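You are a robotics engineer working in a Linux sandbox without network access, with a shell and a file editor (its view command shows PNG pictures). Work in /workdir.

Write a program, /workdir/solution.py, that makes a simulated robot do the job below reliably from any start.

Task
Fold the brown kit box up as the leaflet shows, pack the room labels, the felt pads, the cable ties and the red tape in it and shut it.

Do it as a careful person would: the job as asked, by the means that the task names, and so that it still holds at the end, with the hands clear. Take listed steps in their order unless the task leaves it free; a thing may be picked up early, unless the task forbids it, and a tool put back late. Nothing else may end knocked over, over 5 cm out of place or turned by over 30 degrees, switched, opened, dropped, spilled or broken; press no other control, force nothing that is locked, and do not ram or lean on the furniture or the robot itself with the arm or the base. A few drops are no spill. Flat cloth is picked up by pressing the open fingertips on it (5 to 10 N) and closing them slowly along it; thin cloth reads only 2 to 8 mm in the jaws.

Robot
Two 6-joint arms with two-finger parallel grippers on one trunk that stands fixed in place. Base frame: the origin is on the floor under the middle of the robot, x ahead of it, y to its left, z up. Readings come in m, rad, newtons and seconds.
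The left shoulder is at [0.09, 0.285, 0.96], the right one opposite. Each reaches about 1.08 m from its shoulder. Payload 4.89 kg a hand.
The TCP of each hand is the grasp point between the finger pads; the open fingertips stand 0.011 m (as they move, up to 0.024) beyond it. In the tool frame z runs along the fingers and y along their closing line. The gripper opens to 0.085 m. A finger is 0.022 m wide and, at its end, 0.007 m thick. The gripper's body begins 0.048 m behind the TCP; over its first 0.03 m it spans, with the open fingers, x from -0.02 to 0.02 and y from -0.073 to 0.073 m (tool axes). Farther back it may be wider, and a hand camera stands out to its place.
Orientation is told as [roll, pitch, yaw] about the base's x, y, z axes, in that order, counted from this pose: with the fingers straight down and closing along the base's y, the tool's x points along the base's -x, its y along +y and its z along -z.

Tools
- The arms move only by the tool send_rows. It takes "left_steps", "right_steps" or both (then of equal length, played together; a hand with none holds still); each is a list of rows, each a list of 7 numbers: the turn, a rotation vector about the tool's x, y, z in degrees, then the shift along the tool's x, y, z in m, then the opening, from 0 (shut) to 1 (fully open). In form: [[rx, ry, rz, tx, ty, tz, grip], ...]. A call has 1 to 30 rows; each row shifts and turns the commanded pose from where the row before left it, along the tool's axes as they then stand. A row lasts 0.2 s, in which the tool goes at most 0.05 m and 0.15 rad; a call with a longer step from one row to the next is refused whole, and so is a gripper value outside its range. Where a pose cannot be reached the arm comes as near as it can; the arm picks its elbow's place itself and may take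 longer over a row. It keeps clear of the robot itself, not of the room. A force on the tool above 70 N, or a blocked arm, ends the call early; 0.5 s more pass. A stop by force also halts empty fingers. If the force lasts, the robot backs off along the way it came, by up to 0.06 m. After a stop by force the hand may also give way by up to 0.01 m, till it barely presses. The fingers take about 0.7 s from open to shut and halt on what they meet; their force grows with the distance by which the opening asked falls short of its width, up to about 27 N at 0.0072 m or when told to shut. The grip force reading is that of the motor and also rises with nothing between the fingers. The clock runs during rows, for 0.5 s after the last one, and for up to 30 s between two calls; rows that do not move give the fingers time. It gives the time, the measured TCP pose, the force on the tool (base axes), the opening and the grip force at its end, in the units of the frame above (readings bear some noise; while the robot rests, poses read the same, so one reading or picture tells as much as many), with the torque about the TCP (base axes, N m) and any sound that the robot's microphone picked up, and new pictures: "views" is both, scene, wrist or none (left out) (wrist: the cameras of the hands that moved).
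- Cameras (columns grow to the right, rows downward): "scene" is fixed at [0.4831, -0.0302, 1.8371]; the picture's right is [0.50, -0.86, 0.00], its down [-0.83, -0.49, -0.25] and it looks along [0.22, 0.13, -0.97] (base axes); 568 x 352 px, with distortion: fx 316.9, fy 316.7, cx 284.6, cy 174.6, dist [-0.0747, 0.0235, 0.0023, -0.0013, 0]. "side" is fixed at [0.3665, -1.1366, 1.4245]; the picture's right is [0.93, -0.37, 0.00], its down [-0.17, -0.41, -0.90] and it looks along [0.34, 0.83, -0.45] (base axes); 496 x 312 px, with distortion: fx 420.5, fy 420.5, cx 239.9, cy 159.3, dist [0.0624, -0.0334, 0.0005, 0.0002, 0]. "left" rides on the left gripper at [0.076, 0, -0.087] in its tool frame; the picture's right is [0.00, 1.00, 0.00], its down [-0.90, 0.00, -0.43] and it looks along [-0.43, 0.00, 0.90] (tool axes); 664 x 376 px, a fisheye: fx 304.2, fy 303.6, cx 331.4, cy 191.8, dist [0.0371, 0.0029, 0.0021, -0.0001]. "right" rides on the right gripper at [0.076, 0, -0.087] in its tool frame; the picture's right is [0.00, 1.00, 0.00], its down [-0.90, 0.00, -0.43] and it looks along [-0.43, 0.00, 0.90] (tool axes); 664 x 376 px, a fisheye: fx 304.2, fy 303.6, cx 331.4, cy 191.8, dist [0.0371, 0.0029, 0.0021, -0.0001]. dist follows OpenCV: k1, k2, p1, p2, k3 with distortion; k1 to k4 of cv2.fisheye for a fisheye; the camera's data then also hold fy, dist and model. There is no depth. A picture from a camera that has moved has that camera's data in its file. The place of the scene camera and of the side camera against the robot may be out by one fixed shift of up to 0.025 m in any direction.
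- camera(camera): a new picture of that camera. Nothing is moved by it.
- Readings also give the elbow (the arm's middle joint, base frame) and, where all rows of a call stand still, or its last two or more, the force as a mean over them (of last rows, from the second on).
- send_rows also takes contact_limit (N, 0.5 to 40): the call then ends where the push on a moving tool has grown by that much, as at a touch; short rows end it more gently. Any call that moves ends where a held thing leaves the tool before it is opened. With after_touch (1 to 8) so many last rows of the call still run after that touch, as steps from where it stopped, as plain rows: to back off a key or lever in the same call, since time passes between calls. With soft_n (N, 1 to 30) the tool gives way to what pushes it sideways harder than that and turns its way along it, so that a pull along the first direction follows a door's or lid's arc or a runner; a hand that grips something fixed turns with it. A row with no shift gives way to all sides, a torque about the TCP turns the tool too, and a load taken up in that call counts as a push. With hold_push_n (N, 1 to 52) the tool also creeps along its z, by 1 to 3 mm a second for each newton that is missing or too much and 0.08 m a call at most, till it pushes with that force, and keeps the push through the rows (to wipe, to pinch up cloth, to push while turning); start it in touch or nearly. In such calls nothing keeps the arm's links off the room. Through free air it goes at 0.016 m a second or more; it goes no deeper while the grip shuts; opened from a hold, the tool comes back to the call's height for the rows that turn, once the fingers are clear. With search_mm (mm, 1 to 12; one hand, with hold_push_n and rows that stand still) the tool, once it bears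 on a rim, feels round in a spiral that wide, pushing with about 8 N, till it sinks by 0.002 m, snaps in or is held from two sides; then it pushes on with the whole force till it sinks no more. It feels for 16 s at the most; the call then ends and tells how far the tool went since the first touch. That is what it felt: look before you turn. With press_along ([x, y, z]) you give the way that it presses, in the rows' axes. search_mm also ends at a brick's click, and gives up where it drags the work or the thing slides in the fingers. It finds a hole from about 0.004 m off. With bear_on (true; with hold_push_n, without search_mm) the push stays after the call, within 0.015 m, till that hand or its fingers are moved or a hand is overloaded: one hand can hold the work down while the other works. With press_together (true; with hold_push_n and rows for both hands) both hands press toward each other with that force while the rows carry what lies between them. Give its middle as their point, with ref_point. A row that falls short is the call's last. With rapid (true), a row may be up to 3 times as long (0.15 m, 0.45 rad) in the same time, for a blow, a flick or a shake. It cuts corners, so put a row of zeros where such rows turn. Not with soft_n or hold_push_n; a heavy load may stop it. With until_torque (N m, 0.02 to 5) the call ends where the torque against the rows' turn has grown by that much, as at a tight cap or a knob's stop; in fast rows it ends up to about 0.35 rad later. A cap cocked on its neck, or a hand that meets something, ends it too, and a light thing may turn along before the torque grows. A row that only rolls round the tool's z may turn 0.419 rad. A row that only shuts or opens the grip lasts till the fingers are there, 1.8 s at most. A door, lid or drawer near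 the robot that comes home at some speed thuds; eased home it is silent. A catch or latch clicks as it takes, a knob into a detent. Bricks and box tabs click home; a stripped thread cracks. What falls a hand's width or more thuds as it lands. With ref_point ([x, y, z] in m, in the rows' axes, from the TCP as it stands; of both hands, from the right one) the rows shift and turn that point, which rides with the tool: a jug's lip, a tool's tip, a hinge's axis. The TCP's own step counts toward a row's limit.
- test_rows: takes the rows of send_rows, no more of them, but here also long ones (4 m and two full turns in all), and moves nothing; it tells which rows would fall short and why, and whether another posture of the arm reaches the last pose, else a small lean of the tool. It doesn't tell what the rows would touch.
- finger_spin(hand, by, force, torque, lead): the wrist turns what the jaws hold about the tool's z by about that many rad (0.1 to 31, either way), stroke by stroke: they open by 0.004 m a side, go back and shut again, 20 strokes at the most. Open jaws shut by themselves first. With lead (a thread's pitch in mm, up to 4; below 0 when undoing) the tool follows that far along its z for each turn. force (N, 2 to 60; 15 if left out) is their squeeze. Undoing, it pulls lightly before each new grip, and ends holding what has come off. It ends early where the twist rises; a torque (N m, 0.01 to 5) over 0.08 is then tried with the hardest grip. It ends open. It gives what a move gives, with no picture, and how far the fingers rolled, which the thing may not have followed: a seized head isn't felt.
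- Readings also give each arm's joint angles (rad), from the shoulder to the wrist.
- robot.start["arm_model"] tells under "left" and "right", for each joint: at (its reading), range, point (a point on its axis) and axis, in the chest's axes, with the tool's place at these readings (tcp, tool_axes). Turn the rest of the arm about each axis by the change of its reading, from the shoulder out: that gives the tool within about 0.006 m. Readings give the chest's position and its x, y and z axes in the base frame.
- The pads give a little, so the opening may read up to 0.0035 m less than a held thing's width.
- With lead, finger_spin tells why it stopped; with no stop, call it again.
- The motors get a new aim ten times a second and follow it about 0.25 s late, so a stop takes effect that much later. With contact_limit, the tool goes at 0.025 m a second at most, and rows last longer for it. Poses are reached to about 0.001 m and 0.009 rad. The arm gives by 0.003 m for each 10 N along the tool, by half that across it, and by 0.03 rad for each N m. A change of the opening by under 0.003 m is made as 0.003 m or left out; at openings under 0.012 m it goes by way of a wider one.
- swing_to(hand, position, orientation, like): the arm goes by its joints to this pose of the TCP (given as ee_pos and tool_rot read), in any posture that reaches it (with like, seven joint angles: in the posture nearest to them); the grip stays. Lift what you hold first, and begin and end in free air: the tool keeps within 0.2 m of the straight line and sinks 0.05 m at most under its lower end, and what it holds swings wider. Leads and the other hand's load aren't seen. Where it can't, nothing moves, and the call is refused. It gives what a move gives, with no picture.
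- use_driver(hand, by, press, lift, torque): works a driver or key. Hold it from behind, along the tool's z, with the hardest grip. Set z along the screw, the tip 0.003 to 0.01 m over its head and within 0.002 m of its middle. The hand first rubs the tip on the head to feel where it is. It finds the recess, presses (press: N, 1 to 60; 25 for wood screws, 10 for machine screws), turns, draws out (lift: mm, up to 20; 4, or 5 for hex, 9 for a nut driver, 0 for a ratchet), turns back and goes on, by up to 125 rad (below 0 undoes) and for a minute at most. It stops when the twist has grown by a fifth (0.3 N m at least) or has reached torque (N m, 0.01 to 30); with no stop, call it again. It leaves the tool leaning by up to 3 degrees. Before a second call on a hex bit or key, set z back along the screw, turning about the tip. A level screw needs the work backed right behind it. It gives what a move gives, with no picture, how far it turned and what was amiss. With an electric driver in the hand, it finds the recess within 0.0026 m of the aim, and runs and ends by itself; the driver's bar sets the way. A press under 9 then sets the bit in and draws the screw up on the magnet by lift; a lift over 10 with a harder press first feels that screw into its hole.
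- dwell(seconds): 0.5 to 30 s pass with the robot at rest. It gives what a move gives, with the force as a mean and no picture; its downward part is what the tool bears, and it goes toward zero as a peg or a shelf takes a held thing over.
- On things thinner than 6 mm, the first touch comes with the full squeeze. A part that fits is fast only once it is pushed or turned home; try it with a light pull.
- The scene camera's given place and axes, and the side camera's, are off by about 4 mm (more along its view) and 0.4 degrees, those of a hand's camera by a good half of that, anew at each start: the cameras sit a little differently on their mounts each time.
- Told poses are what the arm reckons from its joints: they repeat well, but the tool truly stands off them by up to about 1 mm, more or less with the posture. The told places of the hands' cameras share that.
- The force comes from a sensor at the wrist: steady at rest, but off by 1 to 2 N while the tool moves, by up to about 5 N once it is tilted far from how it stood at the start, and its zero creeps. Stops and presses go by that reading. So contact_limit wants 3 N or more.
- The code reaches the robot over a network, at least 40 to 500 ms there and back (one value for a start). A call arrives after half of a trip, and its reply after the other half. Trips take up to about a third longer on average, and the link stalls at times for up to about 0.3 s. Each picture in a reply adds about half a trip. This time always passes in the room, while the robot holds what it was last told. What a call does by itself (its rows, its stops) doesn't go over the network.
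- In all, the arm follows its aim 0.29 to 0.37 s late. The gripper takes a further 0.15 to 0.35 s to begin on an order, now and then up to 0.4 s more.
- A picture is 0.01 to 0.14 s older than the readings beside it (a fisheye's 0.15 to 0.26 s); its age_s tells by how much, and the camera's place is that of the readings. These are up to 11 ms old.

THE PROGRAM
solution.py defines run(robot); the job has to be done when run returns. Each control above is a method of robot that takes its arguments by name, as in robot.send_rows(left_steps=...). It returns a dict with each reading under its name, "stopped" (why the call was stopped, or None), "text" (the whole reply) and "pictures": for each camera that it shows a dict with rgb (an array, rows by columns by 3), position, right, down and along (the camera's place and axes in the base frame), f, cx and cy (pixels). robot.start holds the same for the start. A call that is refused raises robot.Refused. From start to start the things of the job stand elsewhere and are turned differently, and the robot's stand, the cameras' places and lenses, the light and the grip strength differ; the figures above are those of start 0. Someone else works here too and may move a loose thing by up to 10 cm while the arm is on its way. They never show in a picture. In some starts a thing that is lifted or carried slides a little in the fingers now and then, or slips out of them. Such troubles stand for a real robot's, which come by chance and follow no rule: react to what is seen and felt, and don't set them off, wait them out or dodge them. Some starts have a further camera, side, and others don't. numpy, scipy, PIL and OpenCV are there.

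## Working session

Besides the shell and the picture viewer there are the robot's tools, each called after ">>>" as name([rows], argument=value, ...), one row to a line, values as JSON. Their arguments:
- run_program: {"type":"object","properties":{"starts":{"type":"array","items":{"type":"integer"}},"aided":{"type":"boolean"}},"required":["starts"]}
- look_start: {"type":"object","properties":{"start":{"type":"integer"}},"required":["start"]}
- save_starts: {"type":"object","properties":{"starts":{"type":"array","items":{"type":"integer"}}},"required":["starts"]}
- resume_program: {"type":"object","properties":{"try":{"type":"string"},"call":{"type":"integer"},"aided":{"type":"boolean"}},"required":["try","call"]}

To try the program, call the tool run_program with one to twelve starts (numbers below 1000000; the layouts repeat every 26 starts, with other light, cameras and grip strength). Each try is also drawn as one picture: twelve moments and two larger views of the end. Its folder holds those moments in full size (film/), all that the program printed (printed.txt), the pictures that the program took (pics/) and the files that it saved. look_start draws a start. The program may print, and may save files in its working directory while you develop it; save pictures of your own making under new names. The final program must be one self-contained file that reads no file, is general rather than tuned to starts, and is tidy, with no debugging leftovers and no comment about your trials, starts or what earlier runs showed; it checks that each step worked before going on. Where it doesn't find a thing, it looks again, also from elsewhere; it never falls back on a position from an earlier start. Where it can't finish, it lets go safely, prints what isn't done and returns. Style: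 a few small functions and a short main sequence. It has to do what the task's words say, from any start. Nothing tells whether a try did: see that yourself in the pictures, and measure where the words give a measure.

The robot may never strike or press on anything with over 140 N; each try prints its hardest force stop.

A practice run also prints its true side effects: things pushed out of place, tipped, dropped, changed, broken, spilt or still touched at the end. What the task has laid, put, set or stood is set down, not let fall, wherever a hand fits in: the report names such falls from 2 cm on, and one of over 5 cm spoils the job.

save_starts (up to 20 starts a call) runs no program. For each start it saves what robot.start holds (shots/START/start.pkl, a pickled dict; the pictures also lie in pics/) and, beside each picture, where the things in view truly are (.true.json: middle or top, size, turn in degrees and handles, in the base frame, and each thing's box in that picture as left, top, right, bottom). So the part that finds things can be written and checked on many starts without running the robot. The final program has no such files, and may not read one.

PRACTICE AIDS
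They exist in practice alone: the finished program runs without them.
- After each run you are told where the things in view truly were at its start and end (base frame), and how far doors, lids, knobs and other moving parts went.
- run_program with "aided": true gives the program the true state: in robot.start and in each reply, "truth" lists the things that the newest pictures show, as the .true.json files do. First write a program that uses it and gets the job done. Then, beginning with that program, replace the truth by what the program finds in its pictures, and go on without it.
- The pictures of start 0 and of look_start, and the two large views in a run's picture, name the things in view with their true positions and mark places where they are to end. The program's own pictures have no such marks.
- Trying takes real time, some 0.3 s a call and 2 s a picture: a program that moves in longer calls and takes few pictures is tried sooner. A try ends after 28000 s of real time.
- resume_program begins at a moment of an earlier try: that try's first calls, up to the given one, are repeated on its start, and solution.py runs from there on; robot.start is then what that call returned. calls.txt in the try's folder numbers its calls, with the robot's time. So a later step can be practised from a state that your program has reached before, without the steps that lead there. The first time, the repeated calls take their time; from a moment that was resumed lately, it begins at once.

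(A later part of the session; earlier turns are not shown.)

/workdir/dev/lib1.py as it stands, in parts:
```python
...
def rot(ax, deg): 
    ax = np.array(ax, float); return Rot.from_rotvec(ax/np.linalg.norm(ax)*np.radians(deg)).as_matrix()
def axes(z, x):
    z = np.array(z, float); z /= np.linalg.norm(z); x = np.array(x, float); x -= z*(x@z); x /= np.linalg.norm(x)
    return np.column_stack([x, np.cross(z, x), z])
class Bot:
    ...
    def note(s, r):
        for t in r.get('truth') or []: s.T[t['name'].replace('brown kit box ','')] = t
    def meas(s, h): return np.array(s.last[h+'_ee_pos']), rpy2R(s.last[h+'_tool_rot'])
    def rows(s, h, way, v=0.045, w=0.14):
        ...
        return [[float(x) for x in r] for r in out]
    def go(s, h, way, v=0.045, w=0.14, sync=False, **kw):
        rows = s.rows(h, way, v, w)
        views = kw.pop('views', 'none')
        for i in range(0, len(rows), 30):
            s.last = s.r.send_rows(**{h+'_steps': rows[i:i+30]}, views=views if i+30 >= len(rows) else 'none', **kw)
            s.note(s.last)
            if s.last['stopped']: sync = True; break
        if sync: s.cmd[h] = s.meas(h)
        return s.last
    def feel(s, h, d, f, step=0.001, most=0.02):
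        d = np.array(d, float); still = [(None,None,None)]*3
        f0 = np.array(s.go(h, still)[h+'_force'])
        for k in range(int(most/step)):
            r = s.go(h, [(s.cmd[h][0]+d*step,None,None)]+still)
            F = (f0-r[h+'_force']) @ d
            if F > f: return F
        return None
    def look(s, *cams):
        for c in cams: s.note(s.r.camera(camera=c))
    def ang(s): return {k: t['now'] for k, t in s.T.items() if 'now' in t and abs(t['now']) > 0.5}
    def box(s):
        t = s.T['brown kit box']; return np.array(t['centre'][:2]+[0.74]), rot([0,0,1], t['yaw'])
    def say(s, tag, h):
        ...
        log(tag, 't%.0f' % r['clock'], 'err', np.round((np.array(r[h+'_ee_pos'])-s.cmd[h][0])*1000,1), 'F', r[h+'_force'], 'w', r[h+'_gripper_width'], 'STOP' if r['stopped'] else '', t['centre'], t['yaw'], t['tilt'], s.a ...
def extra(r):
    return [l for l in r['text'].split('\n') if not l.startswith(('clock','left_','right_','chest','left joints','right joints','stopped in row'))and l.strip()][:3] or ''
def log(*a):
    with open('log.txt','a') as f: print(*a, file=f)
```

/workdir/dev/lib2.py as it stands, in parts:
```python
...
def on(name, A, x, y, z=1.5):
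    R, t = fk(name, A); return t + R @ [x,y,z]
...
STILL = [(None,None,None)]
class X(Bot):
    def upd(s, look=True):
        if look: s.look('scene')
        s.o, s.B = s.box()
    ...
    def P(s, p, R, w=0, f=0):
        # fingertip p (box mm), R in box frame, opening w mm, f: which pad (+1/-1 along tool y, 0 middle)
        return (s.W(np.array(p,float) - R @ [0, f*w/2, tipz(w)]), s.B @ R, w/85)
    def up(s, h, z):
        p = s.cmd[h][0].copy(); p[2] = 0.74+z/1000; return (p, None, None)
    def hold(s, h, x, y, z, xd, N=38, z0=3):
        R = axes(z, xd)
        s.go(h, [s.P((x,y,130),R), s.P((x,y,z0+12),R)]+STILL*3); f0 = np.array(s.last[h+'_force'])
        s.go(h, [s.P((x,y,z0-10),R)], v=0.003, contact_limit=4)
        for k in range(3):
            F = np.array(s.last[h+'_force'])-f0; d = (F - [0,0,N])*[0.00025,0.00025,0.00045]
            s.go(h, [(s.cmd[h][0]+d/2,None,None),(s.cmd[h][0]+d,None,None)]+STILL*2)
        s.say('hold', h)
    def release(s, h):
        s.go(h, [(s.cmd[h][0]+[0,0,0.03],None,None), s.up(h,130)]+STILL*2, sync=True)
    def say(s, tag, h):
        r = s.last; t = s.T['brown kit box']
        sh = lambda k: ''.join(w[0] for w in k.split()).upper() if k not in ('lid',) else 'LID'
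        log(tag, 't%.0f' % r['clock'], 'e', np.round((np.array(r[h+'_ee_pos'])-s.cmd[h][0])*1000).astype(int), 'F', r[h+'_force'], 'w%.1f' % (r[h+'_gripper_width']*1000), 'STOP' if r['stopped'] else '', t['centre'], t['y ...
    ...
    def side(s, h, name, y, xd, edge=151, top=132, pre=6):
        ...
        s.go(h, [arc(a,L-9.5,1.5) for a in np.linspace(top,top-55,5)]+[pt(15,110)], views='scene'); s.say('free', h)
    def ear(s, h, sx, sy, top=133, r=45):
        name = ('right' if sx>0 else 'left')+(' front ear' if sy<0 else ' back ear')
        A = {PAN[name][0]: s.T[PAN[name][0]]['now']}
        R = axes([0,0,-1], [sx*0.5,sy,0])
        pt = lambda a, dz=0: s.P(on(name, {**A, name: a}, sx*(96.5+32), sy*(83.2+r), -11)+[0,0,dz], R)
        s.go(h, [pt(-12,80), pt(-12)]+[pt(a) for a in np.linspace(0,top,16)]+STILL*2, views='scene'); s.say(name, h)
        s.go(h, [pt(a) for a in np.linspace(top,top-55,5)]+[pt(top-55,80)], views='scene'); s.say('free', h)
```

View /workdir/view/m0.png

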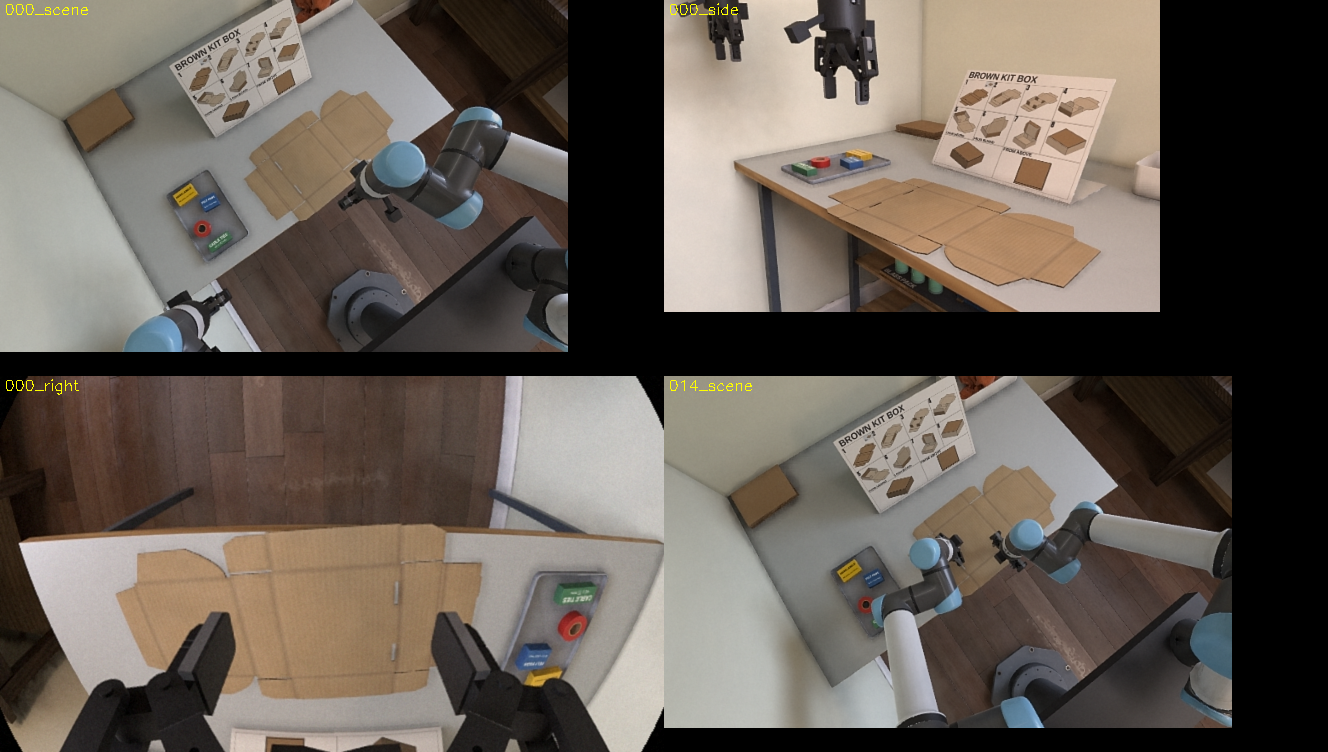

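>>> run_program(starts=[14,7], aided=true)

```text
start 14: the program ran to its end; ended at 75 s after 35 calls; force stops 2, the hardest at 70 N; side effects: sundries box back is still touched; picture: runs/016_start14/film.png
truly, at the start (base frame, m): brown kit box middle [0.792, -0.118, 0.741], turned 177.0 degrees; room labels middle [0.895, 0.31, 0.753], turned -87.0 degrees; brown kit box inside top [0.791, -0.12, 0.743], turned 177.0 degrees; felt pads middle [0.828, 0.255, 0.754], turned -95.0 degrees; cable ties middle [0.7, 0.295, 0.753], turned -88.0 degrees; red tape middle [0.767, 0.32, 0.753], turned -90.0 degrees; brown kit box right back ear middle [0.662, -0.224, 0.741], turned to 0.0 degrees (shut 90.0, open 0.0); brown kit box right side middle [0.668, -0.112, 0.741], turned to 0.0 degrees (shut 90.0, open 0.0); brown kit box right lid wing middle [0.666, -0.339, 0.741], turned to 0.0 degrees (shut 90.0, open 0.0); brown kit box right front ear middle [0.674, 0.001, 0.741], turned to -0.0 degrees (shut 90.0, open 0.0); goods tray middle [0.8, 0.285, 0.746], turned -90.0 degrees
truly, at the end (base frame, m): brown kit box middle [0.865, -0.118, 0.741], turned 176.0 degrees; room labels middle [0.895, 0.31, 0.753], turned -87.0 degrees; brown kit box inside top [0.864, -0.12, 0.743], turned 176.0 degrees; felt pads middle [0.828, 0.255, 0.754], turned -95.0 degrees; cable ties middle [0.7, 0.295, 0.753], turned -88.0 degrees; red tape middle [0.767, 0.32, 0.753], turned -90.0 degrees; brown kit box back wall middle [0.856, -0.232, 0.741], turned to 0.0 degrees (shut 90.0, open 0.0); brown kit box left back ear middle [0.965, -0.238, 0.766], turned to 0.1 degrees (shut 90.0, open 0.0); brown kit box left side middle [0.973, -0.126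, 0.766], turned to 62.9 degrees (shut 90.0, open 0.0); brown kit box right back ear middle [0.749, -0.223, 0.767], turned to 0.8 degrees (shut 90.0, open 0.0); brown kit box lid middle [0.849, -0.341, 0.741], turned to -0.0 degrees (shut 90.0, open 0.0); brown kit box right side middle [0.757, -0.111, 0.767], turned to 65.2 degrees (shut 90.0, open 0.0); brown kit box left lid wing middle [0.962, -0.353, 0.742], turned to 0.1 degrees (shut 90.0, open 0.0); brown kit box right lid wing middle [0.735, -0.336, 0.742], turned to 0.2 degrees (shut 90.0, open 0.0); brown kit box front wall middle [0.873, -0.004, 0.742], turned to 0.0 degrees (shut 90.0, open 0.0); brown kit box right front ear middle [0.765, 0.002, 0.767], turned to 1.2 degrees (shut 90.0, open 0.0)
truly, parts that move: brown kit box right back ear turns from 90 (shut) to 0 (open) degrees: 0 at the start, 0 to 1.3 on the way, 0.8 at the end; brown kit box right side turns from 90 (shut) to 0 (open) degrees: 0 at the start, 0 to 126.2 on the way, 65.2 at the end; brown kit box right lid wing turns from 90 (shut) to 0 (open) degrees: 0 at the start, 0 to 0.2 on the way, 0.2 at the end; brown kit box right front ear turns from 90 (shut) to 0 (open) degrees: -0 at the start, -0 to 1.2 on the way, 1.2 at the end; brown kit box front wall turns from 90 (shut) to 0 (open) degrees: -0 at the start, -0 to 0.4 on the way, 0 at the end; brown kit box wall top turns from 90 (shut) to 0 (open) degrees: -0 at the start, -0 to -0 on the way, 0 at the end; brown kit box inner wall turns from 90 (shut) to 0 (open) degrees: 0 at the start, 0 to 0 on the way, 0 at the end; brown kit box left front ear turns from 90 (shut) to 0 (open) degrees: -0 at the start, -0 to -0 on the way, 0 at the end

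start 7: the program crashed; ended at 48 s after 23 calls; force stops 0; side effects: sundries box is still touched; picture: runs/016_start7/film.png
truly, at the start (base frame, m): brown kit box middle [0.796, -0.054, 0.741], turned -175.0 degrees; room labels middle [0.878, 0.352, 0.753], turned -88.0 degrees; brown kit box inside top [0.796, -0.056, 0.743], turned -175.0 degrees; felt pads middle [0.81, 0.298, 0.754], turned -96.0 degrees; cable ties middle [0.683, 0.341, 0.753], turned -89.0 degrees; red tape middle [0.751, 0.364, 0.753], turned -91.0 degrees; goods tray middle [0.783, 0.329, 0.746], turned -91.0 degrees; brown kit box right side middle [0.673, -0.066, 0.741], turned to 0.0 degrees (shut 90.0, open 0.0); brown kit box right back ear middle [0.683, -0.178, 0.741], turned to 0.0 degrees (shut 90.0, open 0.0); brown kit box right front ear middle [0.662, 0.047, 0.741], turned to -0.0 degrees (shut 90.0, open 0.0); brown kit box right lid wing middle [0.704, -0.29, 0.741], turned to 0.0 degrees (shut 90.0, open 0.0); brown kit box back wall middle [0.807, -0.168, 0.741], turned to -0.0 degrees (shut 90.0, open 0.0); brown kit box front wall middle [0.786, 0.06, 0.741], turned to -0.0 degrees (shut 90.0, open 0.0); brown kit box lid middle [0.817, -0.276, 0.741], turned to 0.0 degrees (shut 90.0, open 0.0); brown kit box inner wall middle [0.78, 0.121, 0.741], turned to -0.0 degrees (shut 90.0, open 0.0)
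truly, at the end (base frame, m): brown kit box middle [0.799, -0.054, 0.741], turned -174.0 degrees; room labels middle [0.878, 0.352, 0.753], turned -88.0 degrees; brown kit box inside top [0.799, -0.055, 0.743], turned -174.0 degrees; felt pads middle [0.81, 0.298, 0.754], turned -96.0 degrees; cable ties middle [0.683, 0.341, 0.753], turned -89.0 degrees; red tape middle [0.751, 0.364, 0.753], turned -91.0 degrees; brown kit box front wall middle [0.787, 0.06, 0.741], turned to 0.0 degrees (shut 90.0, open 0.0); brown kit box wall top middle [0.783, 0.091, 0.742], turned to -0.0 degrees (shut 90.0, open 0.0); brown kit box inner wall middle [0.78, 0.121, 0.742], turned to -0.0 degrees (shut 90.0, open 0.0); brown kit box right front ear middle [0.68, 0.047, 0.767], turned to 0.0 degrees (shut 90.0, open 0.0); brown kit box right side middle [0.692, -0.065, 0.767], turned to 65.8 degrees (shut 90.0, open 0.0); brown kit box left side middle [0.922, -0.04, 0.742], turned to 0.0 degrees (shut 90.0, open 0.0); brown kit box left front ear middle [0.91, 0.072, 0.742], turned to 0.0 degrees (shut 90.0, open 0.0); brown kit box left back ear middle [0.934, -0.152, 0.742], turned to 0.0 degrees (shut 90.0, open 0.0); brown kit box back wall middle [0.811, -0.167, 0.742], turned to 0.0 degrees (shut 90.0, open 0.0); brown kit box right back ear middle [0.704, -0.177, 0.767], turned to 0.0 degrees (shut 90.0, open 0.0)
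truly, parts that move: brown kit box right side turns from 90 (shut) to 0 (open) degrees: 0 at the start, 0 to 125.7 on the way, 65.8 at the end; brown kit box right back ear turns from 90 (shut) to 0 (open) degrees: 0 at the start, 0 to 0 on the way, 0 at the end; brown kit box right front ear turns from 90 (shut) to 0 (open) degrees: -0 at the start, -0 to -0 on the way, 0 at the end; brown kit box right lid wing turns from 90 (shut) to 0 (open) degrees: 0 at the start, 0 to 0 on the way, 0 at the end; brown kit box back wall turns from 90 (shut) to 0 (open) degrees: -0 at the start, -0 to 0.1 on the way, 0 at the end; brown kit box front wall turns from 90 (shut) to 0 (open) degrees: -0 at the start, -0 to -0 on the way, 0 at the end; brown kit box lid turns from 90 (shut) to 0 (open) degrees: 0 at the start, 0 to 0 on the way, 0 at the end; brown kit box inner wall turns from 90 (shut) to 0 (open) degrees: -0 at the start, -0 to -0 on the way, -0 at the end
Traceback (most recent call last):
  File "solution.py", line 133, in run
    b.side('right', 'left side', 50, [0,1,0]); b.upd(0)
    ~~~~~~^^^^^^^^^^^^^^^^^^^^^^^^^^^^^^^^^^^
  File "solution.py", line 118, in side
    else: raise SystemError('no lift')
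          ^^^^^^^^^^^^^^^^^^^^^^^^^^^^
SystemError: no lift
```

```bash
cd /workdir; for s in 14 7; do cut -c1-160 runs/016_start$s/log.txt; tail -1 runs/016_start$s/calls.txt | cut -c1-200; done
```

```text
hold t11 e [ 3 -1 21] F [-4.1, 0.5, 36.9] w0.0  [0.792, -0.118, 0.741] 177.0 0  
edge t18 e [-5  1  2] F [-15.2, -0.9, 8.7] w85.8  [0.793, -0.118, 0.741] 177.0 0  
lift t19 e [-3  0 -2] F [-8.7, -2.5, -1.8] w85.8  [0.794, -0.118, 0.741] 177.0 0 RS=9 
over t25 e [0 1 2] F [-2.0, 0.3, 3.9] w85.1  [0.794, -0.118, 0.741] 178.0 0 RS=126 
free t27 e [0 0 1] F [0.5, 0.4, 0.1] w85.1  [0.794, -0.118, 0.741] 178.0 0 RS=65 
edge t32 e [ 4 -1  2] F [11.5, -1.2, 0.5] w85.8  [0.793, -0.118, 0.741] 177.0 0 RS=65 
lift t33 e [ 2 -1  1] F [8.1, -1.5, -1.7] w85.8  [0.793, -0.118, 0.741] 177.0 0 RS=65 LS=12 
over t39 e [1 0 3] F [1.7, -0.2, 3.9] w85.1  [0.793, -0.118, 0.741] 177.0 0 RS=65 LS=124 
free t42 e [0 0 1] F [0.4, 0.0, 0.0] w85.1  [0.793, -0.118, 0.741] 177.0 0 RS=65 LS=64 
right back ear t44 e [0 0 0] F [-4.7, 1.2, 8.6] w2.1 STOP [0.794, -0.118, 0.741] 178.0 0 RBE=1 RS=62 LS=64 ['stops so far: 1, the hardest at 70 N']
free t46 e [ 1  0 -1] F [0.4, -0.3, -0.2] w0.0  [0.828, -0.095, 0.741] -178.0 0 RBE=1 RS=65 LS=63 ['stops so far: 1, the hardest at 70 N']
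left back ear t50 e [ 46 -61  50] F [0.1, 0.6, 0.4] w0.0  [0.828, -0.095, 0.741] -178.0 0 RBE=1 RS=65 LS=63 ['right hand out of reach, approached as far as the 
free t52 e [ 43 -61  30] F [0.4, 0.1, 0.1] w0.0  [0.828, -0.095, 0.741] -178.0 0 RBE=1 RS=65 LS=63 ['right hand out of reach, approached as far as the arm can: 
hold t66 e [ 48 -59  49] F [-5.5, 0.9, 35.7] w0.0  [0.828, -0.095, 0.741] -178.0 0 RBE=1 RS=65 LS=63 ['stops so far: 1, the hardest at 70 N']
right front ear t68 e [0 0 0] F [-0.2, 0.2, 0.3] w0.0 STOP [0.831, -0.096, 0.741] -179.0 0 RBE=1 RS=60 RFE=1 LS=63 ['stops so far: 2, the hardest at 70 N']
free t70 e [ 0  0 -1] F [0.4, 0.0, -0.6] w0.0  [0.865, -0.118, 0.741] 176.0 0 RBE=1 RS=65 RFE=1 LS=63 ['stops so far: 2, the hardest at 70 N']
left front ear t72 e [-73  64  65] F [0.0, 0.4, -0.1] w0.0  [0.865, -0.118, 0.741] 176.0 0 RBE=1 RS=65 RFE=1 LS=63 ['left hand out of reach, approached as far a
free t75 e [-95  60  66] F [-0.1, -0.2, -0.1] w0.0  [0.865, -0.118, 0.741] 176.0 0 RBE=1 RS=65 RFE=1 LS=63 ['stops so far: 2, the hardest at 70 N']
35 74.6 s send_rows
hold t11 e [ 3  0 20] F [-2.5, -1.1, 36.2] w0.0  [0.796, -0.054, 0.741] -175.0 0  
edge t19 e [-4  0  2] F [-15.4, -3.3, 7.0] w85.7  [0.798, -0.054, 0.741] -174.0 0  
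lift t21 e [-2 -1 -1] F [-8.3, -3.4, -1.4] w85.7  [0.798, -0.054, 0.741] -174.0 0 RS=9 
over t27 e [1 1 2] F [-2.6, 0.0, 4.0] w85.3  [0.799, -0.053, 0.741] -174.0 0 RS=126 
free t29 e [1 0 0] F [0.0, 0.4, -1.0] w85.3  [0.799, -0.053, 0.741] -174.0 0 RS=66 
edge t34 e [-18  -2  99] F [-0.4, -0.3, 0.1] w85.3  [0.799, -0.053, 0.741] -174.0 0 RS=66 
lift t36 e [-18  -2  99] F [-0.4, -0.5, 0.3] w85.3  [0.799, -0.054, 0.741] -174.0 0 RS=66 
edge t39 e [-18  -2  99] F [-0.1, 0.4, 0.2] w85.3  [0.799, -0.054, 0.741] -174.0 0 RS=66 
lift t41 e [-18  -2  99] F [0.3, 0.3, 0.2] w85.3  [0.799, -0.054, 0.741] -174.0 0 RS=66 
edge t45 e [-18  -2  99] F [0.0, -0.2, 0.5] w85.3  [0.799, -0.054, 0.741] -174.0 0 RS=66 
lift t46 e [-18  -2  99] F [-0.4, -0.2, 0.3] w85.3  [0.799, -0.054, 0.741] -174.0 0 RS=66 
23 47.4 s send_rows
```

```bash
cd /workdir; awk '$2>38 && $2<48' runs/016_start14/calls.txt; python3 - <<'E'
s=open('dev/lib2.py').read()
a=s.index("    def ear(s")
s=s[:a]+'''    def ear(s, h, sx, sy, w=17):
        R = axes([0,0,-1], [0,sy,0]); f = -np.sign(R[0,1])*sx
        A = lambda x, y, z=28, w=85: s.P((sx*x, sy*y, z), R, w, f)
        s.go(h, [A(140,120,110), A(140,120)]+STILL); s.say('ear', h)
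        s.go(h, [A(100,120), A(78,112), A(66,96)]+STILL*2, v=0.012); s.say(' a', h)
        s.go(h, [A(64,70), A(68,48)]+STILL*2, v=0.012); s.say(' b', h)
        s.go(h, [A(68,48,28,60), A(68,48,28,40), A(68,48,28,30)]+STILL*3); s.say(' c', h)
        s.go(h, [A(98-w,48,28,w)]+STILL*3, v=0.005); s.say(' d', h)
        s.go(h, [A(66,48,28,50), A(64,48,28,85)]+STILL*2+[A(64,100), A(64,100,110)], v=0.02, views='wrist'); s.say('free', h)
'''
s=s.replace("def extra","def extra0")
open('dev/lib2.py','w').write(s)
s=open('dev/lib1.py').read()
s=s.replace("if s.last['stopped']: sync = True; break","""if s.last['stopped'] or 'out of reach' in s.last['text']:
                log('!!', s.last['stopped'], extra(s.last)); sync = True
                if 'force' in str(s.last['stopped']) and not kw.get('contact_limit'): raise SystemExit
                break""")
open('dev/lib1.py','w').write(s)
E
cat > dev/e6.py <<'E'
def run(robot):
    b = X(robot); b.upd(); b.look('right')
    b.ear('right', 1, 1, 20); b.upd(0)
    b.ear('right', -1, 1, 14); b.upd(0)
    b.go('right', [b.P((0,250,150), axes([0,0,-1],[0,1,0]))])
    b.release('left'); b.go('left', [b.P((0,-250,150), axes([0,0,-1],[0,-1,0]))])
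    b.hold('right', 0, 45, [0,-0.42,-1], [0,1,0]); b.upd()
    b.ear('left', 1, -1); b.upd(0)
    b.ear('left', -1, -1); b.upd()
E
cat dev/lib1.py dev/lib2.py dev/e6.py > solution.py
```

```text
18 39.3 s send_rows
19 41.5 s send_rows
20 43.8 s send_rows
21 46.2 s send_rows
```

>>> resume_program(try="016_start14", call=19, aided=true)

```text
start 14: the program ran to its end; ended at 113 s after 36 calls; force stops 0; side effects: sundries box is still touched; picture: runs/017_start14/film.png
truly, at the start (base frame, m): brown kit box middle [0.792, -0.118, 0.741], turned 177.0 degrees; room labels middle [0.895, 0.31, 0.753], turned -87.0 degrees; brown kit box inside top [0.791, -0.12, 0.743], turned 177.0 degrees; felt pads middle [0.828, 0.255, 0.754], turned -95.0 degrees; cable ties middle [0.7, 0.295, 0.753], turned -88.0 degrees; red tape middle [0.767, 0.32, 0.753], turned -90.0 degrees; brown kit box right back ear middle [0.662, -0.224, 0.741], turned to 0.0 degrees (shut 90.0, open 0.0); brown kit box right side middle [0.668, -0.112, 0.741], turned to 0.0 degrees (shut 90.0, open 0.0); brown kit box right lid wing middle [0.666, -0.339, 0.741], turned to 0.0 degrees (shut 90.0, open 0.0); brown kit box right front ear middle [0.674, 0.001, 0.741], turned to -0.0 degrees (shut 90.0, open 0.0); goods tray middle [0.8, 0.285, 0.746], turned -90.0 degrees
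truly, at the end (base frame, m): brown kit box middle [0.793, -0.118, 0.741], turned 177.0 degrees; room labels middle [0.895, 0.31, 0.753], turned -87.0 degrees; brown kit box inside top [0.793, -0.12, 0.743], turned 177.0 degrees; felt pads middle [0.828, 0.255, 0.754], turned -95.0 degrees; cable ties middle [0.7, 0.295, 0.753], turned -88.0 degrees; red tape middle [0.767, 0.32, 0.753], turned -90.0 degrees; brown kit box back wall middle [0.787, -0.232, 0.741], turned to 0.0 degrees (shut 90.0, open 0.0); brown kit box left front ear middle [0.908, -0.012, 0.766], turned to 0.0 degrees (shut 90.0, open 0.0); brown kit box right back ear middle [0.706, -0.198, 0.779], turned to 87.7 degrees (shut 90.0, open 0.0); brown kit box front wall middle [0.799, -0.004, 0.742], turned to 0.0 degrees (shut 90.0, open 0.0); brown kit box left side middle [0.902, -0.124, 0.766], turned to 64.1 degrees (shut 90.0, open 0.0); brown kit box left back ear middle [0.895, -0.236, 0.766], turned to 0.0 degrees (shut 90.0, open 0.0); brown kit box right side middle [0.685, -0.112, 0.766], turned to 63.4 degrees (shut 90.0, open 0.0); brown kit box wall top middle [0.801, 0.027, 0.742], turned to -0.0 degrees (shut 90.0, open 0.0); brown kit box inner wall middle [0.803, 0.057, 0.742], turned to -0.0 degrees (shut 90.0, open 0.0); brown kit box right front ear middle [0.715, -0.03, 0.779], turned to 88.3 degrees (shut 90.0, open 0.0)
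truly, parts that move: brown kit box right back ear turns from 90 (shut) to 0 (open) degrees: 0 at the start, 0 to 159.2 on the way, 87.7 at the end; brown kit box right side turns from 90 (shut) to 0 (open) degrees: 0 at the start, 0 to 126.2 on the way, 63.4 at the end; brown kit box right lid wing turns from 90 (shut) to 0 (open) degrees: 0 at the start, 0 to 0 on the way, 0 at the end; brown kit box right front ear turns from 90 (shut) to 0 (open) degrees: -0 at the start, -0 to 163.1 on the way, 88.3 at the end; brown kit box front wall turns from 90 (shut) to 0 (open) degrees: -0 at the start, -0 to 0.1 on the way, 0 at the end; brown kit box wall top turns from 90 (shut) to 0 (open) degrees: -0 at the start, -0 to -0 on the way, -0 at the end; brown kit box inner wall turns from 90 (shut) to 0 (open) degrees: 0 at the start, 0 to 0 on the way, -0 at the end; brown kit box left front ear turns from 90 (shut) to 0 (open) degrees: -0 at the start, -0 to -0 on the way, 0 at the end
```

```bash
cd /workdir; d=$(ls -d runs/* | tail -1); echo $d; cut -c1-160 $d/log.txt; tail -1 $d/calls.txt | cut -c1-200
```

```text
runs/017_start14
ear t45 e [-1  0  0] F [0.8, 0.4, 0.5] w85.1  [0.793, -0.118, 0.741] 177.0 0 LS=64 RS=65 
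 a t47 e [0 1 1] F [-0.5, -1.0, 0.2] w85.1  [0.793, -0.118, 0.741] 177.0 0 LS=64 RS=84 RBE=90 
 b t50 e [0 1 0] F [0.4, -0.5, 0.8] w85.1  [0.793, -0.118, 0.741] 177.0 0 LS=64 RS=65 RBE=141 
 c t51 e [0 1 0] F [-2.9, 0.7, 0.1] w30.4  [0.793, -0.118, 0.741] 177.0 0 LS=64 RS=90 RBE=150 
 d t53 e [0 1 1] F [-0.7, 1.0, 0.8] w20.6  [0.793, -0.118, 0.741] 177.0 0 LS=64 RS=90 RBE=159 
free t56 e [0 1 0] F [0.0, 0.5, 0.1] w85.1  [0.793, -0.118, 0.741] 177.0 0 LS=64 RS=64 RBE=88 
!! None ['right hand out of reach, approached as far as the arm can: row 7 (row 7: joint 3 at its end (1 is at the shoulder); short by 0.012 m and 0.0 rad)']
ear t59 e [0 0 0] F [0.3, -0.1, 0.3] w85.1  [0.793, -0.118, 0.741] 177.0 0 LS=64 RS=64 RBE=88 ['right hand out of reach, approached as far as the arm can: row 7
 a t62 e [0 0 1] F [0.4, 0.0, 0.2] w85.1  [0.793, -0.118, 0.741] 177.0 0 LS=64 RS=64 RBE=88 
 b t64 e [-1  0  1] F [0.4, 0.0, 1.1] w85.1  [0.793, -0.118, 0.741] 177.0 0 LS=64 RS=64 RBE=88 
 c t66 e [0 0 1] F [3.2, -0.1, 0.0] w30.4  [0.793, -0.118, 0.741] 177.0 0 LS=90 RS=64 RBE=88 
 d t68 e [0 0 1] F [1.1, -0.8, 0.2] w14.3  [0.793, -0.118, 0.741] 177.0 0 LS=89 RS=64 RBE=88 
free t71 e [0 0 1] F [0.8, 0.7, -0.3] w85.1  [0.793, -0.118, 0.741] 177.0 0 LS=64 RS=64 RBE=88 
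!! stopped in row 6 (right hand): the force on the tool changed by as much as was asked; the commanded pose now lies on the row's line, as far along as the tool
hold t88 e [ 3  0 19] F [-1.5, 1.0, 37.4] w0.0  [0.792, -0.118, 0.741] 177.0 0 LS=64 RS=64 RBE=88 
ear t91 e [0 0 1] F [0.6, 0.2, -0.1] w84.7  [0.792, -0.118, 0.741] 177.0 0 LS=64 RS=64 RBE=88 
 a t94 e [-1  0  1] F [-0.7, 1.0, 0.1] w84.7  [0.792, -0.118, 0.741] 177.0 0 LS=64 RFE=89 RS=78 RBE=88 
 b t96 e [0 0 1] F [0.4, 0.4, 0.4] w84.7  [0.792, -0.118, 0.741] 177.0 0 LS=64 RFE=141 RS=64 RBE=88 
 c t98 e [ 0 -1  1] F [-1.5, -0.1, -0.1] w30.4  [0.792, -0.118, 0.741] 177.0 0 LS=64 RFE=150 RS=89 RBE=88 
!! stopped in row 5 (left hand): the held thing left the tool; the commanded pose is now the measured one 
 d t100 e [0 0 0] F [0.0, 0.4, -0.1] w17.1 STOP [0.793, -0.118, 0.741] 177.0 0 LS=64 RFE=163 RS=89 RBE=88 
free t103 e [-1  0  0] F [0.0, 0.3, -0.6] w85.1  [0.793, -0.118, 0.741] 177.0 0 LS=64 RFE=88 RS=64 RBE=88 
!! None ['left hand out of reach, approached as far as the arm can: row 5 (row 5: joint 3 at its end (1 is at the shoulder); short by 0.031 m and 0.0 rad)']
ear t105 e [0 0 0] F [-0.4, 0.0, -0.1] w85.1  [0.793, -0.118, 0.741] 177.0 0 LS=64 RFE=88 RS=64 RBE=88 ['left hand out of reach, approached as far as the arm ca
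!! None ['left hand out of reach, approached as far as the arm can: row 1 (row 1: joint 3 at its end (1 is at the shoulder); short by 0.006 m and 0.0 rad)']
 a t106 e [0 0 0] F [-0.2, -0.1, -0.4] w85.1  [0.793, -0.118, 0.741] 177.0 0 LS=64 RFE=88 RS=63 RBE=88 ['left hand out of reach, approached as far as the arm ca
!! None ['left hand out of reach, approached as far as the arm can: row 1 (row 1: joint 3 at its end (1 is at the shoulder); short by 0.006 m and 0.0 rad)']
 b t107 e [0 0 0] F [0.1, 0.3, -0.2] w85.1  [0.793, -0.118, 0.741] 177.0 0 LS=64 RFE=88 RS=63 RBE=88 ['left hand out of reach, approached as far as the arm can:
!! None ['left hand out of reach, approached as far as the arm can: row 1 (row 1: joint 3 at its end (1 is at the shoulder); short by 0.027 m and 0.0 rad)']
 c t108 e [0 0 0] F [-0.4, 0.6, -0.4] w59.8  [0.793, -0.118, 0.741] 177.0 0 LS=64 RFE=88 RS=63 RBE=88 ['left hand out of reach, approached as far as the arm can
!! None ['left hand out of reach, approached as far as the arm can: row 3 (row 3: joint 3 at its end (1 is at the shoulder); short by 0.006 m and 0.0 rad)']
 d t110 e [0 0 0] F [0.2, 0.5, 0.0] w16.8  [0.793, -0.118, 0.741] 177.0 0 LS=64 RFE=88 RS=63 RBE=88 ['left hand out of reach, approached as far as the arm can: 
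!! None ['left hand out of reach, approached as far as the arm can: row 1 (row 1: joint 3 at its end (1 is at the shoulder); short by 0.015 m and 0.0 rad)']
free t112 e [0 0 0] F [-0.2, 0.1, -0.4] w50.0  [0.793, -0.118, 0.741] 177.0 0 LS=64 RFE=88 RS=63 RBE=88 ['left hand out of reach, approached as far as the arm c
55 112.4 s camera
```

```bash
cd /workdir; python3 - <<'E'
s=open('dev/lib1.py').read()
a=s.index("    def go(s"); b=s.index("    def feel(s")
s=s[:a]+'''    def go(s, h, way, v=0.045, w=0.14, sync=False, **kw):
        views = kw.pop('views', 'none')
        p, R = s.cmd[h]; g0 = s.grip[h]; T = []
        for (q, Q, g) in way:
            q = p if q is None else np.array(q, float); Q = R if Q is None else Q; g = g0 if g is None else g
            rv = Rot.from_matrix(R.T @ Q).as_rotvec()
            n = max(1, int(np.ceil(max(np.linalg.norm(q-p)/v, np.linalg.norm(rv)/w)-1e-6)))
            T += [(p+(q-p)*i/n, R@Rot.from_rotvec(rv*i/n).as_matrix(), g) for i in range(1,n+1)]
            p, R, g0 = q, Q, g
        while T:
            part, T = T[:29], T[29:]
            s.last = s.r.send_rows(**{h+'_steps': s.rows(h, part, 0.049, 0.149)}, views='none' if T else views, **kw)
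            s.note(s.last); st = s.last['stopped']
            if st or 'out of reach' in s.last['text']:
                s.cmd[h] = s.meas(h)
                if st and 'as much as was asked' in st: break
                log('!!', (st or '')[:70], extra(s.last))
                if st and 'held thing left' in st: T = part[int(st.split()[3])-1:] + T
                else: raise SystemExit
        if sync: s.cmd[h] = s.meas(h)
        return s.last
'''+s[b:]
open('dev/lib1.py','w').write(s)
s=open('dev/lib2.py').read()
s=s.replace("s.go(h, [A(140,120,110), A(140,120)]+STILL); s.say('ear', h)","s.go(h, [A(136,120,100,10)]+STILL*3+[A(136,120,28,10)]); s.say('ear', h)")
s=s.replace("[A(100,120), A(78,112), A(66,96)]","[A(115,120,28,10), A(100,120,28,45), A(78,112,28,75), A(66,96)]")
s=s.replace("; s.say(' a', h)","").replace("; s.say(' b', h)","").replace("; s.say(' c', h)","")
s+='''    def shift(s, h, x, y, yaw):
        R = axes([0,0,-1], [0,1,0])
        s.go(h, [s.P((108,0,110),R,70), s.P((108,0,25),R,70), s.P((96.5,0,18),R,40)]+STILL*2+[s.P((96.5,0,14),R,0)]+STILL*5); s.say('pinch', h)
        s.o, s.B = np.array([x,y,0.74]), rot([0,0,1], yaw)
        s.go(h, [s.P((96.5,0,15),R,0)]+STILL, v=0.01, w=0.04); s.say('moved', h)
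        s.go(h, [s.P((102,0,20),R,60)]+STILL*3+[s.P((102,0,110),R,60)]); s.say('free', h)
    def park(s, h):
        sy = 1 if h == 'right' else -1
        s.go(h, [s.up(h,150), s.P((30,sy*280,170), axes([0,0,-1],[0,sy,0]))])
'''
open('dev/lib2.py','w').write(s)
E
cat > dev/e7.py <<'E'
def run(robot):
    b = X(robot); b.upd()
    b.hold('left', 0, -55, [0,0.42,-1], [0,-1,0]); b.upd()
    b.side('right', 'right side', 50, [0,1,0], top=138); b.upd(0)
    b.release('left'); b.park('left')
    b.shift('right', 0.735, -0.06, 180); b.park('right'); b.upd()
    b.hold('left', 0, -55, [0,0.42,-1], [0,-1,0]); b.upd()
    b.side('right', 'left side', 50, [0,1,0], top=138); b.upd(0)
    b.ear('right', 1, 1, 20); b.upd(0)
    b.ear('right', -1, 1, 20); b.upd(0)
    b.park('right'); b.release('left'); b.park('left')
    b.hold('right', 0, 45, [0,-0.42,-1], [0,1,0]); b.upd()
    b.ear('left', 1, -1, 20); b.upd(0)
    b.ear('left', -1, -1, 20); b.upd()
E
cat dev/lib1.py dev/lib2.py dev/e7.py > solution.py; cat > dev/lg <<'E'
#!/bin/bash
cd /workdir; n=$(ls runs | tail -1 | cut -d_ -f1); for d in runs/${n}_*; do echo $d; cut -c1-${1:-170} $d/log.txt; tail -1 $d/calls.txt | cut -c1-100; done
E
chmod +x dev/lg
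```

```text
(no output)
```

>>> run_program(starts=[14], aided=true)

```text
start 14: the program ran to its end; ended at 146 s after 66 calls; force stops 0; side effects: sundries box is still touched; picture: runs/018_start14/film.png
truly, at the start (base frame, m): brown kit box middle [0.792, -0.118, 0.741], turned 177.0 degrees; room labels middle [0.895, 0.31, 0.753], turned -87.0 degrees; brown kit box inside top [0.791, -0.12, 0.743], turned 177.0 degrees; felt pads middle [0.828, 0.255, 0.754], turned -95.0 degrees; cable ties middle [0.7, 0.295, 0.753], turned -88.0 degrees; red tape middle [0.767, 0.32, 0.753], turned -90.0 degrees; brown kit box right back ear middle [0.662, -0.224, 0.741], turned to 0.0 degrees (shut 90.0, open 0.0); brown kit box right side middle [0.668, -0.112, 0.741], turned to 0.0 degrees (shut 90.0, open 0.0); brown kit box right lid wing middle [0.666, -0.339, 0.741], turned to 0.0 degrees (shut 90.0, open 0.0); brown kit box right front ear middle [0.674, 0.001, 0.741], turned to -0.0 degrees (shut 90.0, open 0.0); goods tray middle [0.8, 0.285, 0.746], turned -90.0 degrees
truly, at the end (base frame, m): brown kit box middle [0.733, -0.057, 0.741], turned 179.0 degrees; room labels middle [0.895, 0.31, 0.753], turned -87.0 degrees; brown kit box inside top [0.733, -0.059, 0.743], turned 179.0 degrees; felt pads middle [0.828, 0.255, 0.754], turned -95.0 degrees; cable ties middle [0.7, 0.295, 0.753], turned -88.0 degrees; red tape middle [0.767, 0.32, 0.753], turned -90.0 degrees; brown kit box back wall middle [0.732, -0.172, 0.741], turned to 0.2 degrees (shut 90.0, open 0.0); brown kit box left back ear middle [0.813, -0.141, 0.778], turned to 90.7 degrees (shut 90.0, open 0.0); brown kit box left front ear middle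 [0.815, 0.026, 0.778], turned to 88.8 degrees (shut 90.0, open 0.0); brown kit box right back ear middle [0.647, -0.156, 0.776], turned to 56.9 degrees (shut 90.0, open 0.0); brown kit box left side middle [0.841, -0.058, 0.767], turned to 66.3 degrees (shut 90.0, open 0.0); brown kit box right side middle [0.626, -0.056, 0.767], turned to 66.4 degrees (shut 90.0, open 0.0); brown kit box front wall middle [0.734, 0.057, 0.742], turned to 0.0 degrees (shut 90.0, open 0.0); brown kit box right front ear middle [0.654, 0.027, 0.778], turned to 88.9 degrees (shut 90.0, open 0.0); brown kit box wall top middle [0.735, 0.088, 0.742], turned to -0.0 degrees (shut 90.0, open 0.0); brown kit box lid middle [0.731, -0.281, 0.742], turned to -0.2 degrees (shut 90.0, open 0.0)
truly, parts that move: brown kit box right back ear turns from 90 (shut) to 0 (open) degrees: 0 at the start, 0 to 141.8 on the way, 56.9 at the end; brown kit box right side turns from 90 (shut) to 0 (open) degrees: 0 at the start, 0 to 132.1 on the way, 66.4 at the end; brown kit box right lid wing turns from 90 (shut) to 0 (open) degrees: 0 at the start, 0 to 0 on the way, 0 at the end; brown kit box right front ear turns from 90 (shut) to 0 (open) degrees: -0 at the start, -0 to 160.8 on the way, 88.9 at the end; brown kit box front wall turns from 90 (shut) to 0 (open) degrees: -0 at the start, -0 to 0.1 on the way, 0 at the end; brown kit box wall top turns from 90 (shut) to 0 (open) degrees: -0 at the start, -0 to -0 on the way, -0 at the end; brown kit box inner wall turns from 90 (shut) to 0 (open) degrees: 0 at the start, 0 to 0 on the way, -0 at the end; brown kit box left front ear turns from 90 (shut) to 0 (open) degrees: -0 at the start, -0 to 159.6 on the way, 88.8 at the end
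```

```bash
/workdir/dev/lg
```

```text
runs/018_start14
hold t11 e [ 3 -1 21] F [1.6, -3.2, 35.9] w0.0  [0.792, -0.118, 0.741] 177.0 0  
edge t17 e [-5  1  2] F [-14.7, -0.6, 6.7] w85.8  [0.793, -0.118, 0.741] 177.0 0  
lift t18 e [-3  0 -1] F [-8.6, -2.9, -1.0] w85.8  [0.793, -0.118, 0.741] 177.0 0 RS=10 
over t24 e [-1  1  2] F [-0.9, 0.4, 4.1] w85.1  [0.794, -0.118, 0.741] 178.0 0 RS=132 
free t28 e [1 0 1] F [0.0, -0.1, -0.1] w85.1  [0.794, -0.118, 0.741] 178.0 0 RS=69 
pinch t35 e [2 0 2] F [1.3, -0.2, 4.6] w2.8  [0.796, -0.117, 0.741] 178.0 0 RS=90 
moved t38 e [1 0 0] F [0.7, -0.2, 2.6] w2.8  [0.737, -0.058, 0.741] 180.0 0 RS=89 
free t40 e [1 0 0] F [-0.3, 0.4, 0.4] w60.5  [0.735, -0.058, 0.742] 180.0 0 RS=69 
hold t52 e [ 4  0 19] F [-1.3, -1.4, 35.5] w0.0  [0.735, -0.058, 0.741] 180.0 0 RS=69 
edge t57 e [5 0 3] F [11.7, -0.7, 2.1] w85.8  [0.735, -0.058, 0.741] 180.0 0 RS=69 
lift t59 e [ 3 -1  0] F [8.0, -1.5, -1.7] w85.8  [0.734, -0.058, 0.741] 179.0 0 RS=69 LS=11 
over t65 e [1 0 2] F [1.7, 0.0, 4.0] w85.1  [0.734, -0.058, 0.741] 179.0 0 RS=69 LS=131 
free t67 e [0 0 0] F [0.3, 0.0, -0.3] w85.1  [0.734, -0.058, 0.741] 179.0 0 RS=69 LS=68 
ear t70 e [1 0 0] F [-0.1, 0.6, 0.3] w10.1  [0.734, -0.058, 0.741] 179.0 0 RS=69 LS=68 
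 d t79 e [1 0 0] F [-0.8, 0.2, -0.5] w20.6  [0.734, -0.058, 0.741] 179.0 0 RBE=73 RS=91 LS=68 
free t82 e [ 1  0 -1] F [0.2, -0.3, 0.3] w85.1  [0.734, -0.058, 0.741] 179.0 0 RBE=56 RS=68 LS=68 
ear t85 e [1 0 0] F [0.0, -0.4, 0.5] w10.1  [0.734, -0.058, 0.741] 179.0 0 RBE=56 RS=68 LS=68 
 d t94 e [2 0 0] F [0.7, -0.3, 0.8] w18.9  [0.734, -0.058, 0.741] 179.0 0 RBE=56 RS=68 LS=88 LBE=161 
free t97 e [1 0 0] F [0.4, 0.1, 0.3] w85.1  [0.734, -0.058, 0.741] 179.0 0 RBE=56 RS=68 LS=66 LBE=91 
hold t114 e [ 3  1 18] F [-0.9, 0.6, 36.8] w0.0  [0.733, -0.057, 0.741] 179.0 0 RBE=57 RS=68 LS=66 LBE=91 
ear t118 e [0 0 0] F [-0.5, 0.3, -0.2] w10.1  [0.733, -0.057, 0.741] 179.0 0 RBE=57 RS=68 LS=66 LBE=91 
 d t127 e [0 0 0] F [-1.0, 1.1, -0.5] w19.2  [0.733, -0.057, 0.741] 179.0 0 RBE=57 RS=92 RFE=161 LS=66 LBE=91 
free t130 e [1 0 0] F [0.3, 0.3, -0.9] w84.7  [0.733, -0.057, 0.741] 179.0 0 RBE=57 RS=66 RFE=89 LS=66 LBE=91 
ear t133 e [1 1 0] F [-0.3, 0.1, -0.7] w9.5  [0.733, -0.057, 0.741] 179.0 0 RBE=57 RS=66 RFE=89 LS=66 LBE=91 
 d t142 e [1 1 0] F [0.0, -0.3, 0.0] w20.3  [0.733, -0.057, 0.741] 179.0 0 RBE=57 RS=66 RFE=89 LFE=160 LS=88 LBE=91 
free t145 e [1 0 0] F [0.0, 0.0, -0.9] w85.1  [0.733, -0.057, 0.741] 179.0 0 RBE=57 RS=66 RFE=89 LFE=89 LS=66 LBE=91 
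66 145.6 s camera
```

```bash
cd /workdir; python3 - <<'E'
s=open('dev/lib2.py').read()
s=s.replace("[A(115,120,28,10), A(100,120,28,45), A(78,112,28,75), A(66,96)]+STILL*2, v=0.012)","[A(115,120,28,10), A(100,118,28,45), A(82,110,28,70), A(74,96,28,70), A(74,58,28,70), A(74,58,28,45), A(74,58,28,28), A(98-w,58,28,w)]+STILL*4, v=0.012); s.say(' d', h)")
a=s.index("        s.go(h, [A(64,70)"); b=s.index("    def shift")
s=s[:a]+"        s.go(h, [A(72,58,28,45), A(70,58,28,70)]+STILL*2+[A(70,100,28,70), A(70,100,100,70)], v=0.02, views='wrist'); s.say('free', h)\n"+s[b:]
s+='''    def front(s, h):
        u = np.array([0,-1.,0]); Z = np.array([0,0,1.])
        R = axes(-0.05*u-Z, [1,0,0]); f = np.sign(R[:,1]@u)
        pt = lambda y, z: s.P((0,y,z), R, 85, f)
        s.go(h, [pt(-209,110), pt(-209,12)])
        for k in range(3):
            s.go(h, [pt(-208,4), pt(-207,-3)]+[pt(r,-3) for r in np.linspace(-204,-195,3)]+STILL*2); s.say('edge', h)
            s.go(h, [pt(-195,14)]+STILL*3); s.say('lift', h)
            if (s.B@u)@s.last[h+'_force'] > 2: break
            s.go(h, [pt(-209,12)], views='scene'); s.upd(0)
        else: raise SystemError('no lift')
        tip = lambda a: on('inner wall', {'front wall': a, 'wall top': a/4, 'inner wall': a/4}, 0, -199)[1:]-[0,3]
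        for a in (30, 50, 70):
            s.go(h, [pt(*tip(x)) for x in np.linspace(a-15,a,4)]+STILL*2); s.say('a%d'%a, h)
        s.go(h, [pt(*tip(x)) for x in (55,40,25)]+[pt(-200,110)], views='wrist'); s.say('free', h)
    def roll(s, h):
        R = axes([0,0,-1], [1,0,0]); f = np.sign(R[1,1])
        pt = lambda y, z, w=60: s.P((0,y,z), R, w, f)
        s.go(h, [pt(-205,120), pt(-205,55)]+STILL*2)
        for q in [(-170,62),(-135,78),(-100,88),(-70,84),(-52,70),(-47,57),(-48,45),(-50,32,45),(-58,24,32),(-68,22,20),(-76,22,12),(-83,22,0)]:
            s.go(h, [pt(*q)]+STILL*2, v=0.008); s.say(str(q), h)
        s.go(h, STILL*3+[pt(-68,22,30)]+STILL*3+[pt(-68,110,30)], views='both'); s.say('free', h)
'''
open('dev/lib2.py','w').write(s)
E
cat > dev/e8.py <<'E'
def run(robot):
    b = X(robot); b.upd(); b.look('right'); b.look('left')
    b.front('left'); b.upd(); b.roll('left')
E
cat dev/lib1.py dev/lib2.py dev/e8.py > solution.py
```

```text
(no output)
```

>>> resume_program(try="018_start14", call=66, aided=true)

```text
start 14: the program ran to its end; ended at 187 s after 25 calls; force stops 0; side effects: sundries box is still touched; picture: runs/019_start14/film.png
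truly, at the start (base frame, m): brown kit box middle [0.792, -0.118, 0.741], turned 177.0 degrees; room labels middle [0.895, 0.31, 0.753], turned -87.0 degrees; brown kit box inside top [0.791, -0.12, 0.743], turned 177.0 degrees; felt pads middle [0.828, 0.255, 0.754], turned -95.0 degrees; cable ties middle [0.7, 0.295, 0.753], turned -88.0 degrees; red tape middle [0.767, 0.32, 0.753], turned -90.0 degrees; brown kit box right back ear middle [0.662, -0.224, 0.741], turned to 0.0 degrees (shut 90.0, open 0.0); brown kit box right side middle [0.668, -0.112, 0.741], turned to 0.0 degrees (shut 90.0, open 0.0); brown kit box right lid wing middle [0.666, -0.339, 0.741], turned to 0.0 degrees (shut 90.0, open 0.0); brown kit box right front ear middle [0.674, 0.001, 0.741], turned to -0.0 degrees (shut 90.0, open 0.0); goods tray middle [0.8, 0.285, 0.746], turned -90.0 degrees
truly, at the end (base frame, m): brown kit box middle [0.733, -0.058, 0.741], turned 179.0 degrees; room labels middle [0.895, 0.31, 0.753], turned -87.0 degrees; brown kit box inside top [0.733, -0.059, 0.743], turned 179.0 degrees; felt pads middle [0.828, 0.255, 0.754], turned -95.0 degrees; cable ties middle [0.7, 0.295, 0.753], turned -88.0 degrees; red tape middle [0.767, 0.32, 0.753], turned -90.0 degrees; brown kit box back wall middle [0.732, -0.172, 0.742], turned to 0.3 degrees (shut 90.0, open 0.0); brown kit box left back ear middle [0.813, -0.141, 0.778], turned to 90.6 degrees (shut 90.0, open 0.0); brown kit box right back ear middle [0.647, -0.156, 0.776], turned to 57.0 degrees (shut 90.0, open 0.0); brown kit box left side middle [0.841, -0.059, 0.767], turned to 66.3 degrees (shut 90.0, open 0.0); brown kit box right side middle [0.626, -0.057, 0.767], turned to 66.3 degrees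 (shut 90.0, open 0.0); brown kit box right front ear middle [0.653, 0.027, 0.778], turned to 88.8 degrees (shut 90.0, open 0.0); brown kit box left front ear middle [0.815, 0.025, 0.778], turned to 88.8 degrees (shut 90.0, open 0.0); brown kit box front wall middle [0.734, 0.057, 0.742], turned to 0.7 degrees (shut 90.0, open 0.0); brown kit box wall top middle [0.735, 0.087, 0.742], turned to -0.3 degrees (shut 90.0, open 0.0); brown kit box inner wall middle [0.735, 0.118, 0.742], turned to -0.4 degrees (shut 90.0, open 0.0)
truly, parts that move: brown kit box right back ear turns from 90 (shut) to 0 (open) degrees: 0 at the start, 0 to 141.8 on the way, 57 at the end; brown kit box right side turns from 90 (shut) to 0 (open) degrees: 0 at the start, 0 to 132.1 on the way, 66.3 at the end; brown kit box right lid wing turns from 90 (shut) to 0 (open) degrees: 0 at the start, 0 to 0 on the way, 0 at the end; brown kit box right front ear turns from 90 (shut) to 0 (open) degrees: -0 at the start, -0 to 160.8 on the way, 88.8 at the end; brown kit box front wall turns from 90 (shut) to 0 (open) degrees: -0 at the start, -0 to 2.5 on the way, 0.7 at the end; brown kit box wall top turns from 90 (shut) to 0 (open) degrees: -0 at the start, -0.3 to 4.4 on the way, -0.3 at the end; brown kit box inner wall turns from 90 (shut) to 0 (open) degrees: 0 at the start, -0.5 to 4.2 on the way, -0.4 at the end; brown kit box left front ear turns from 90 (shut) to 0 (open) degrees: -0 at the start, -0 to 159.6 on the way, 88.8 at the end
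```

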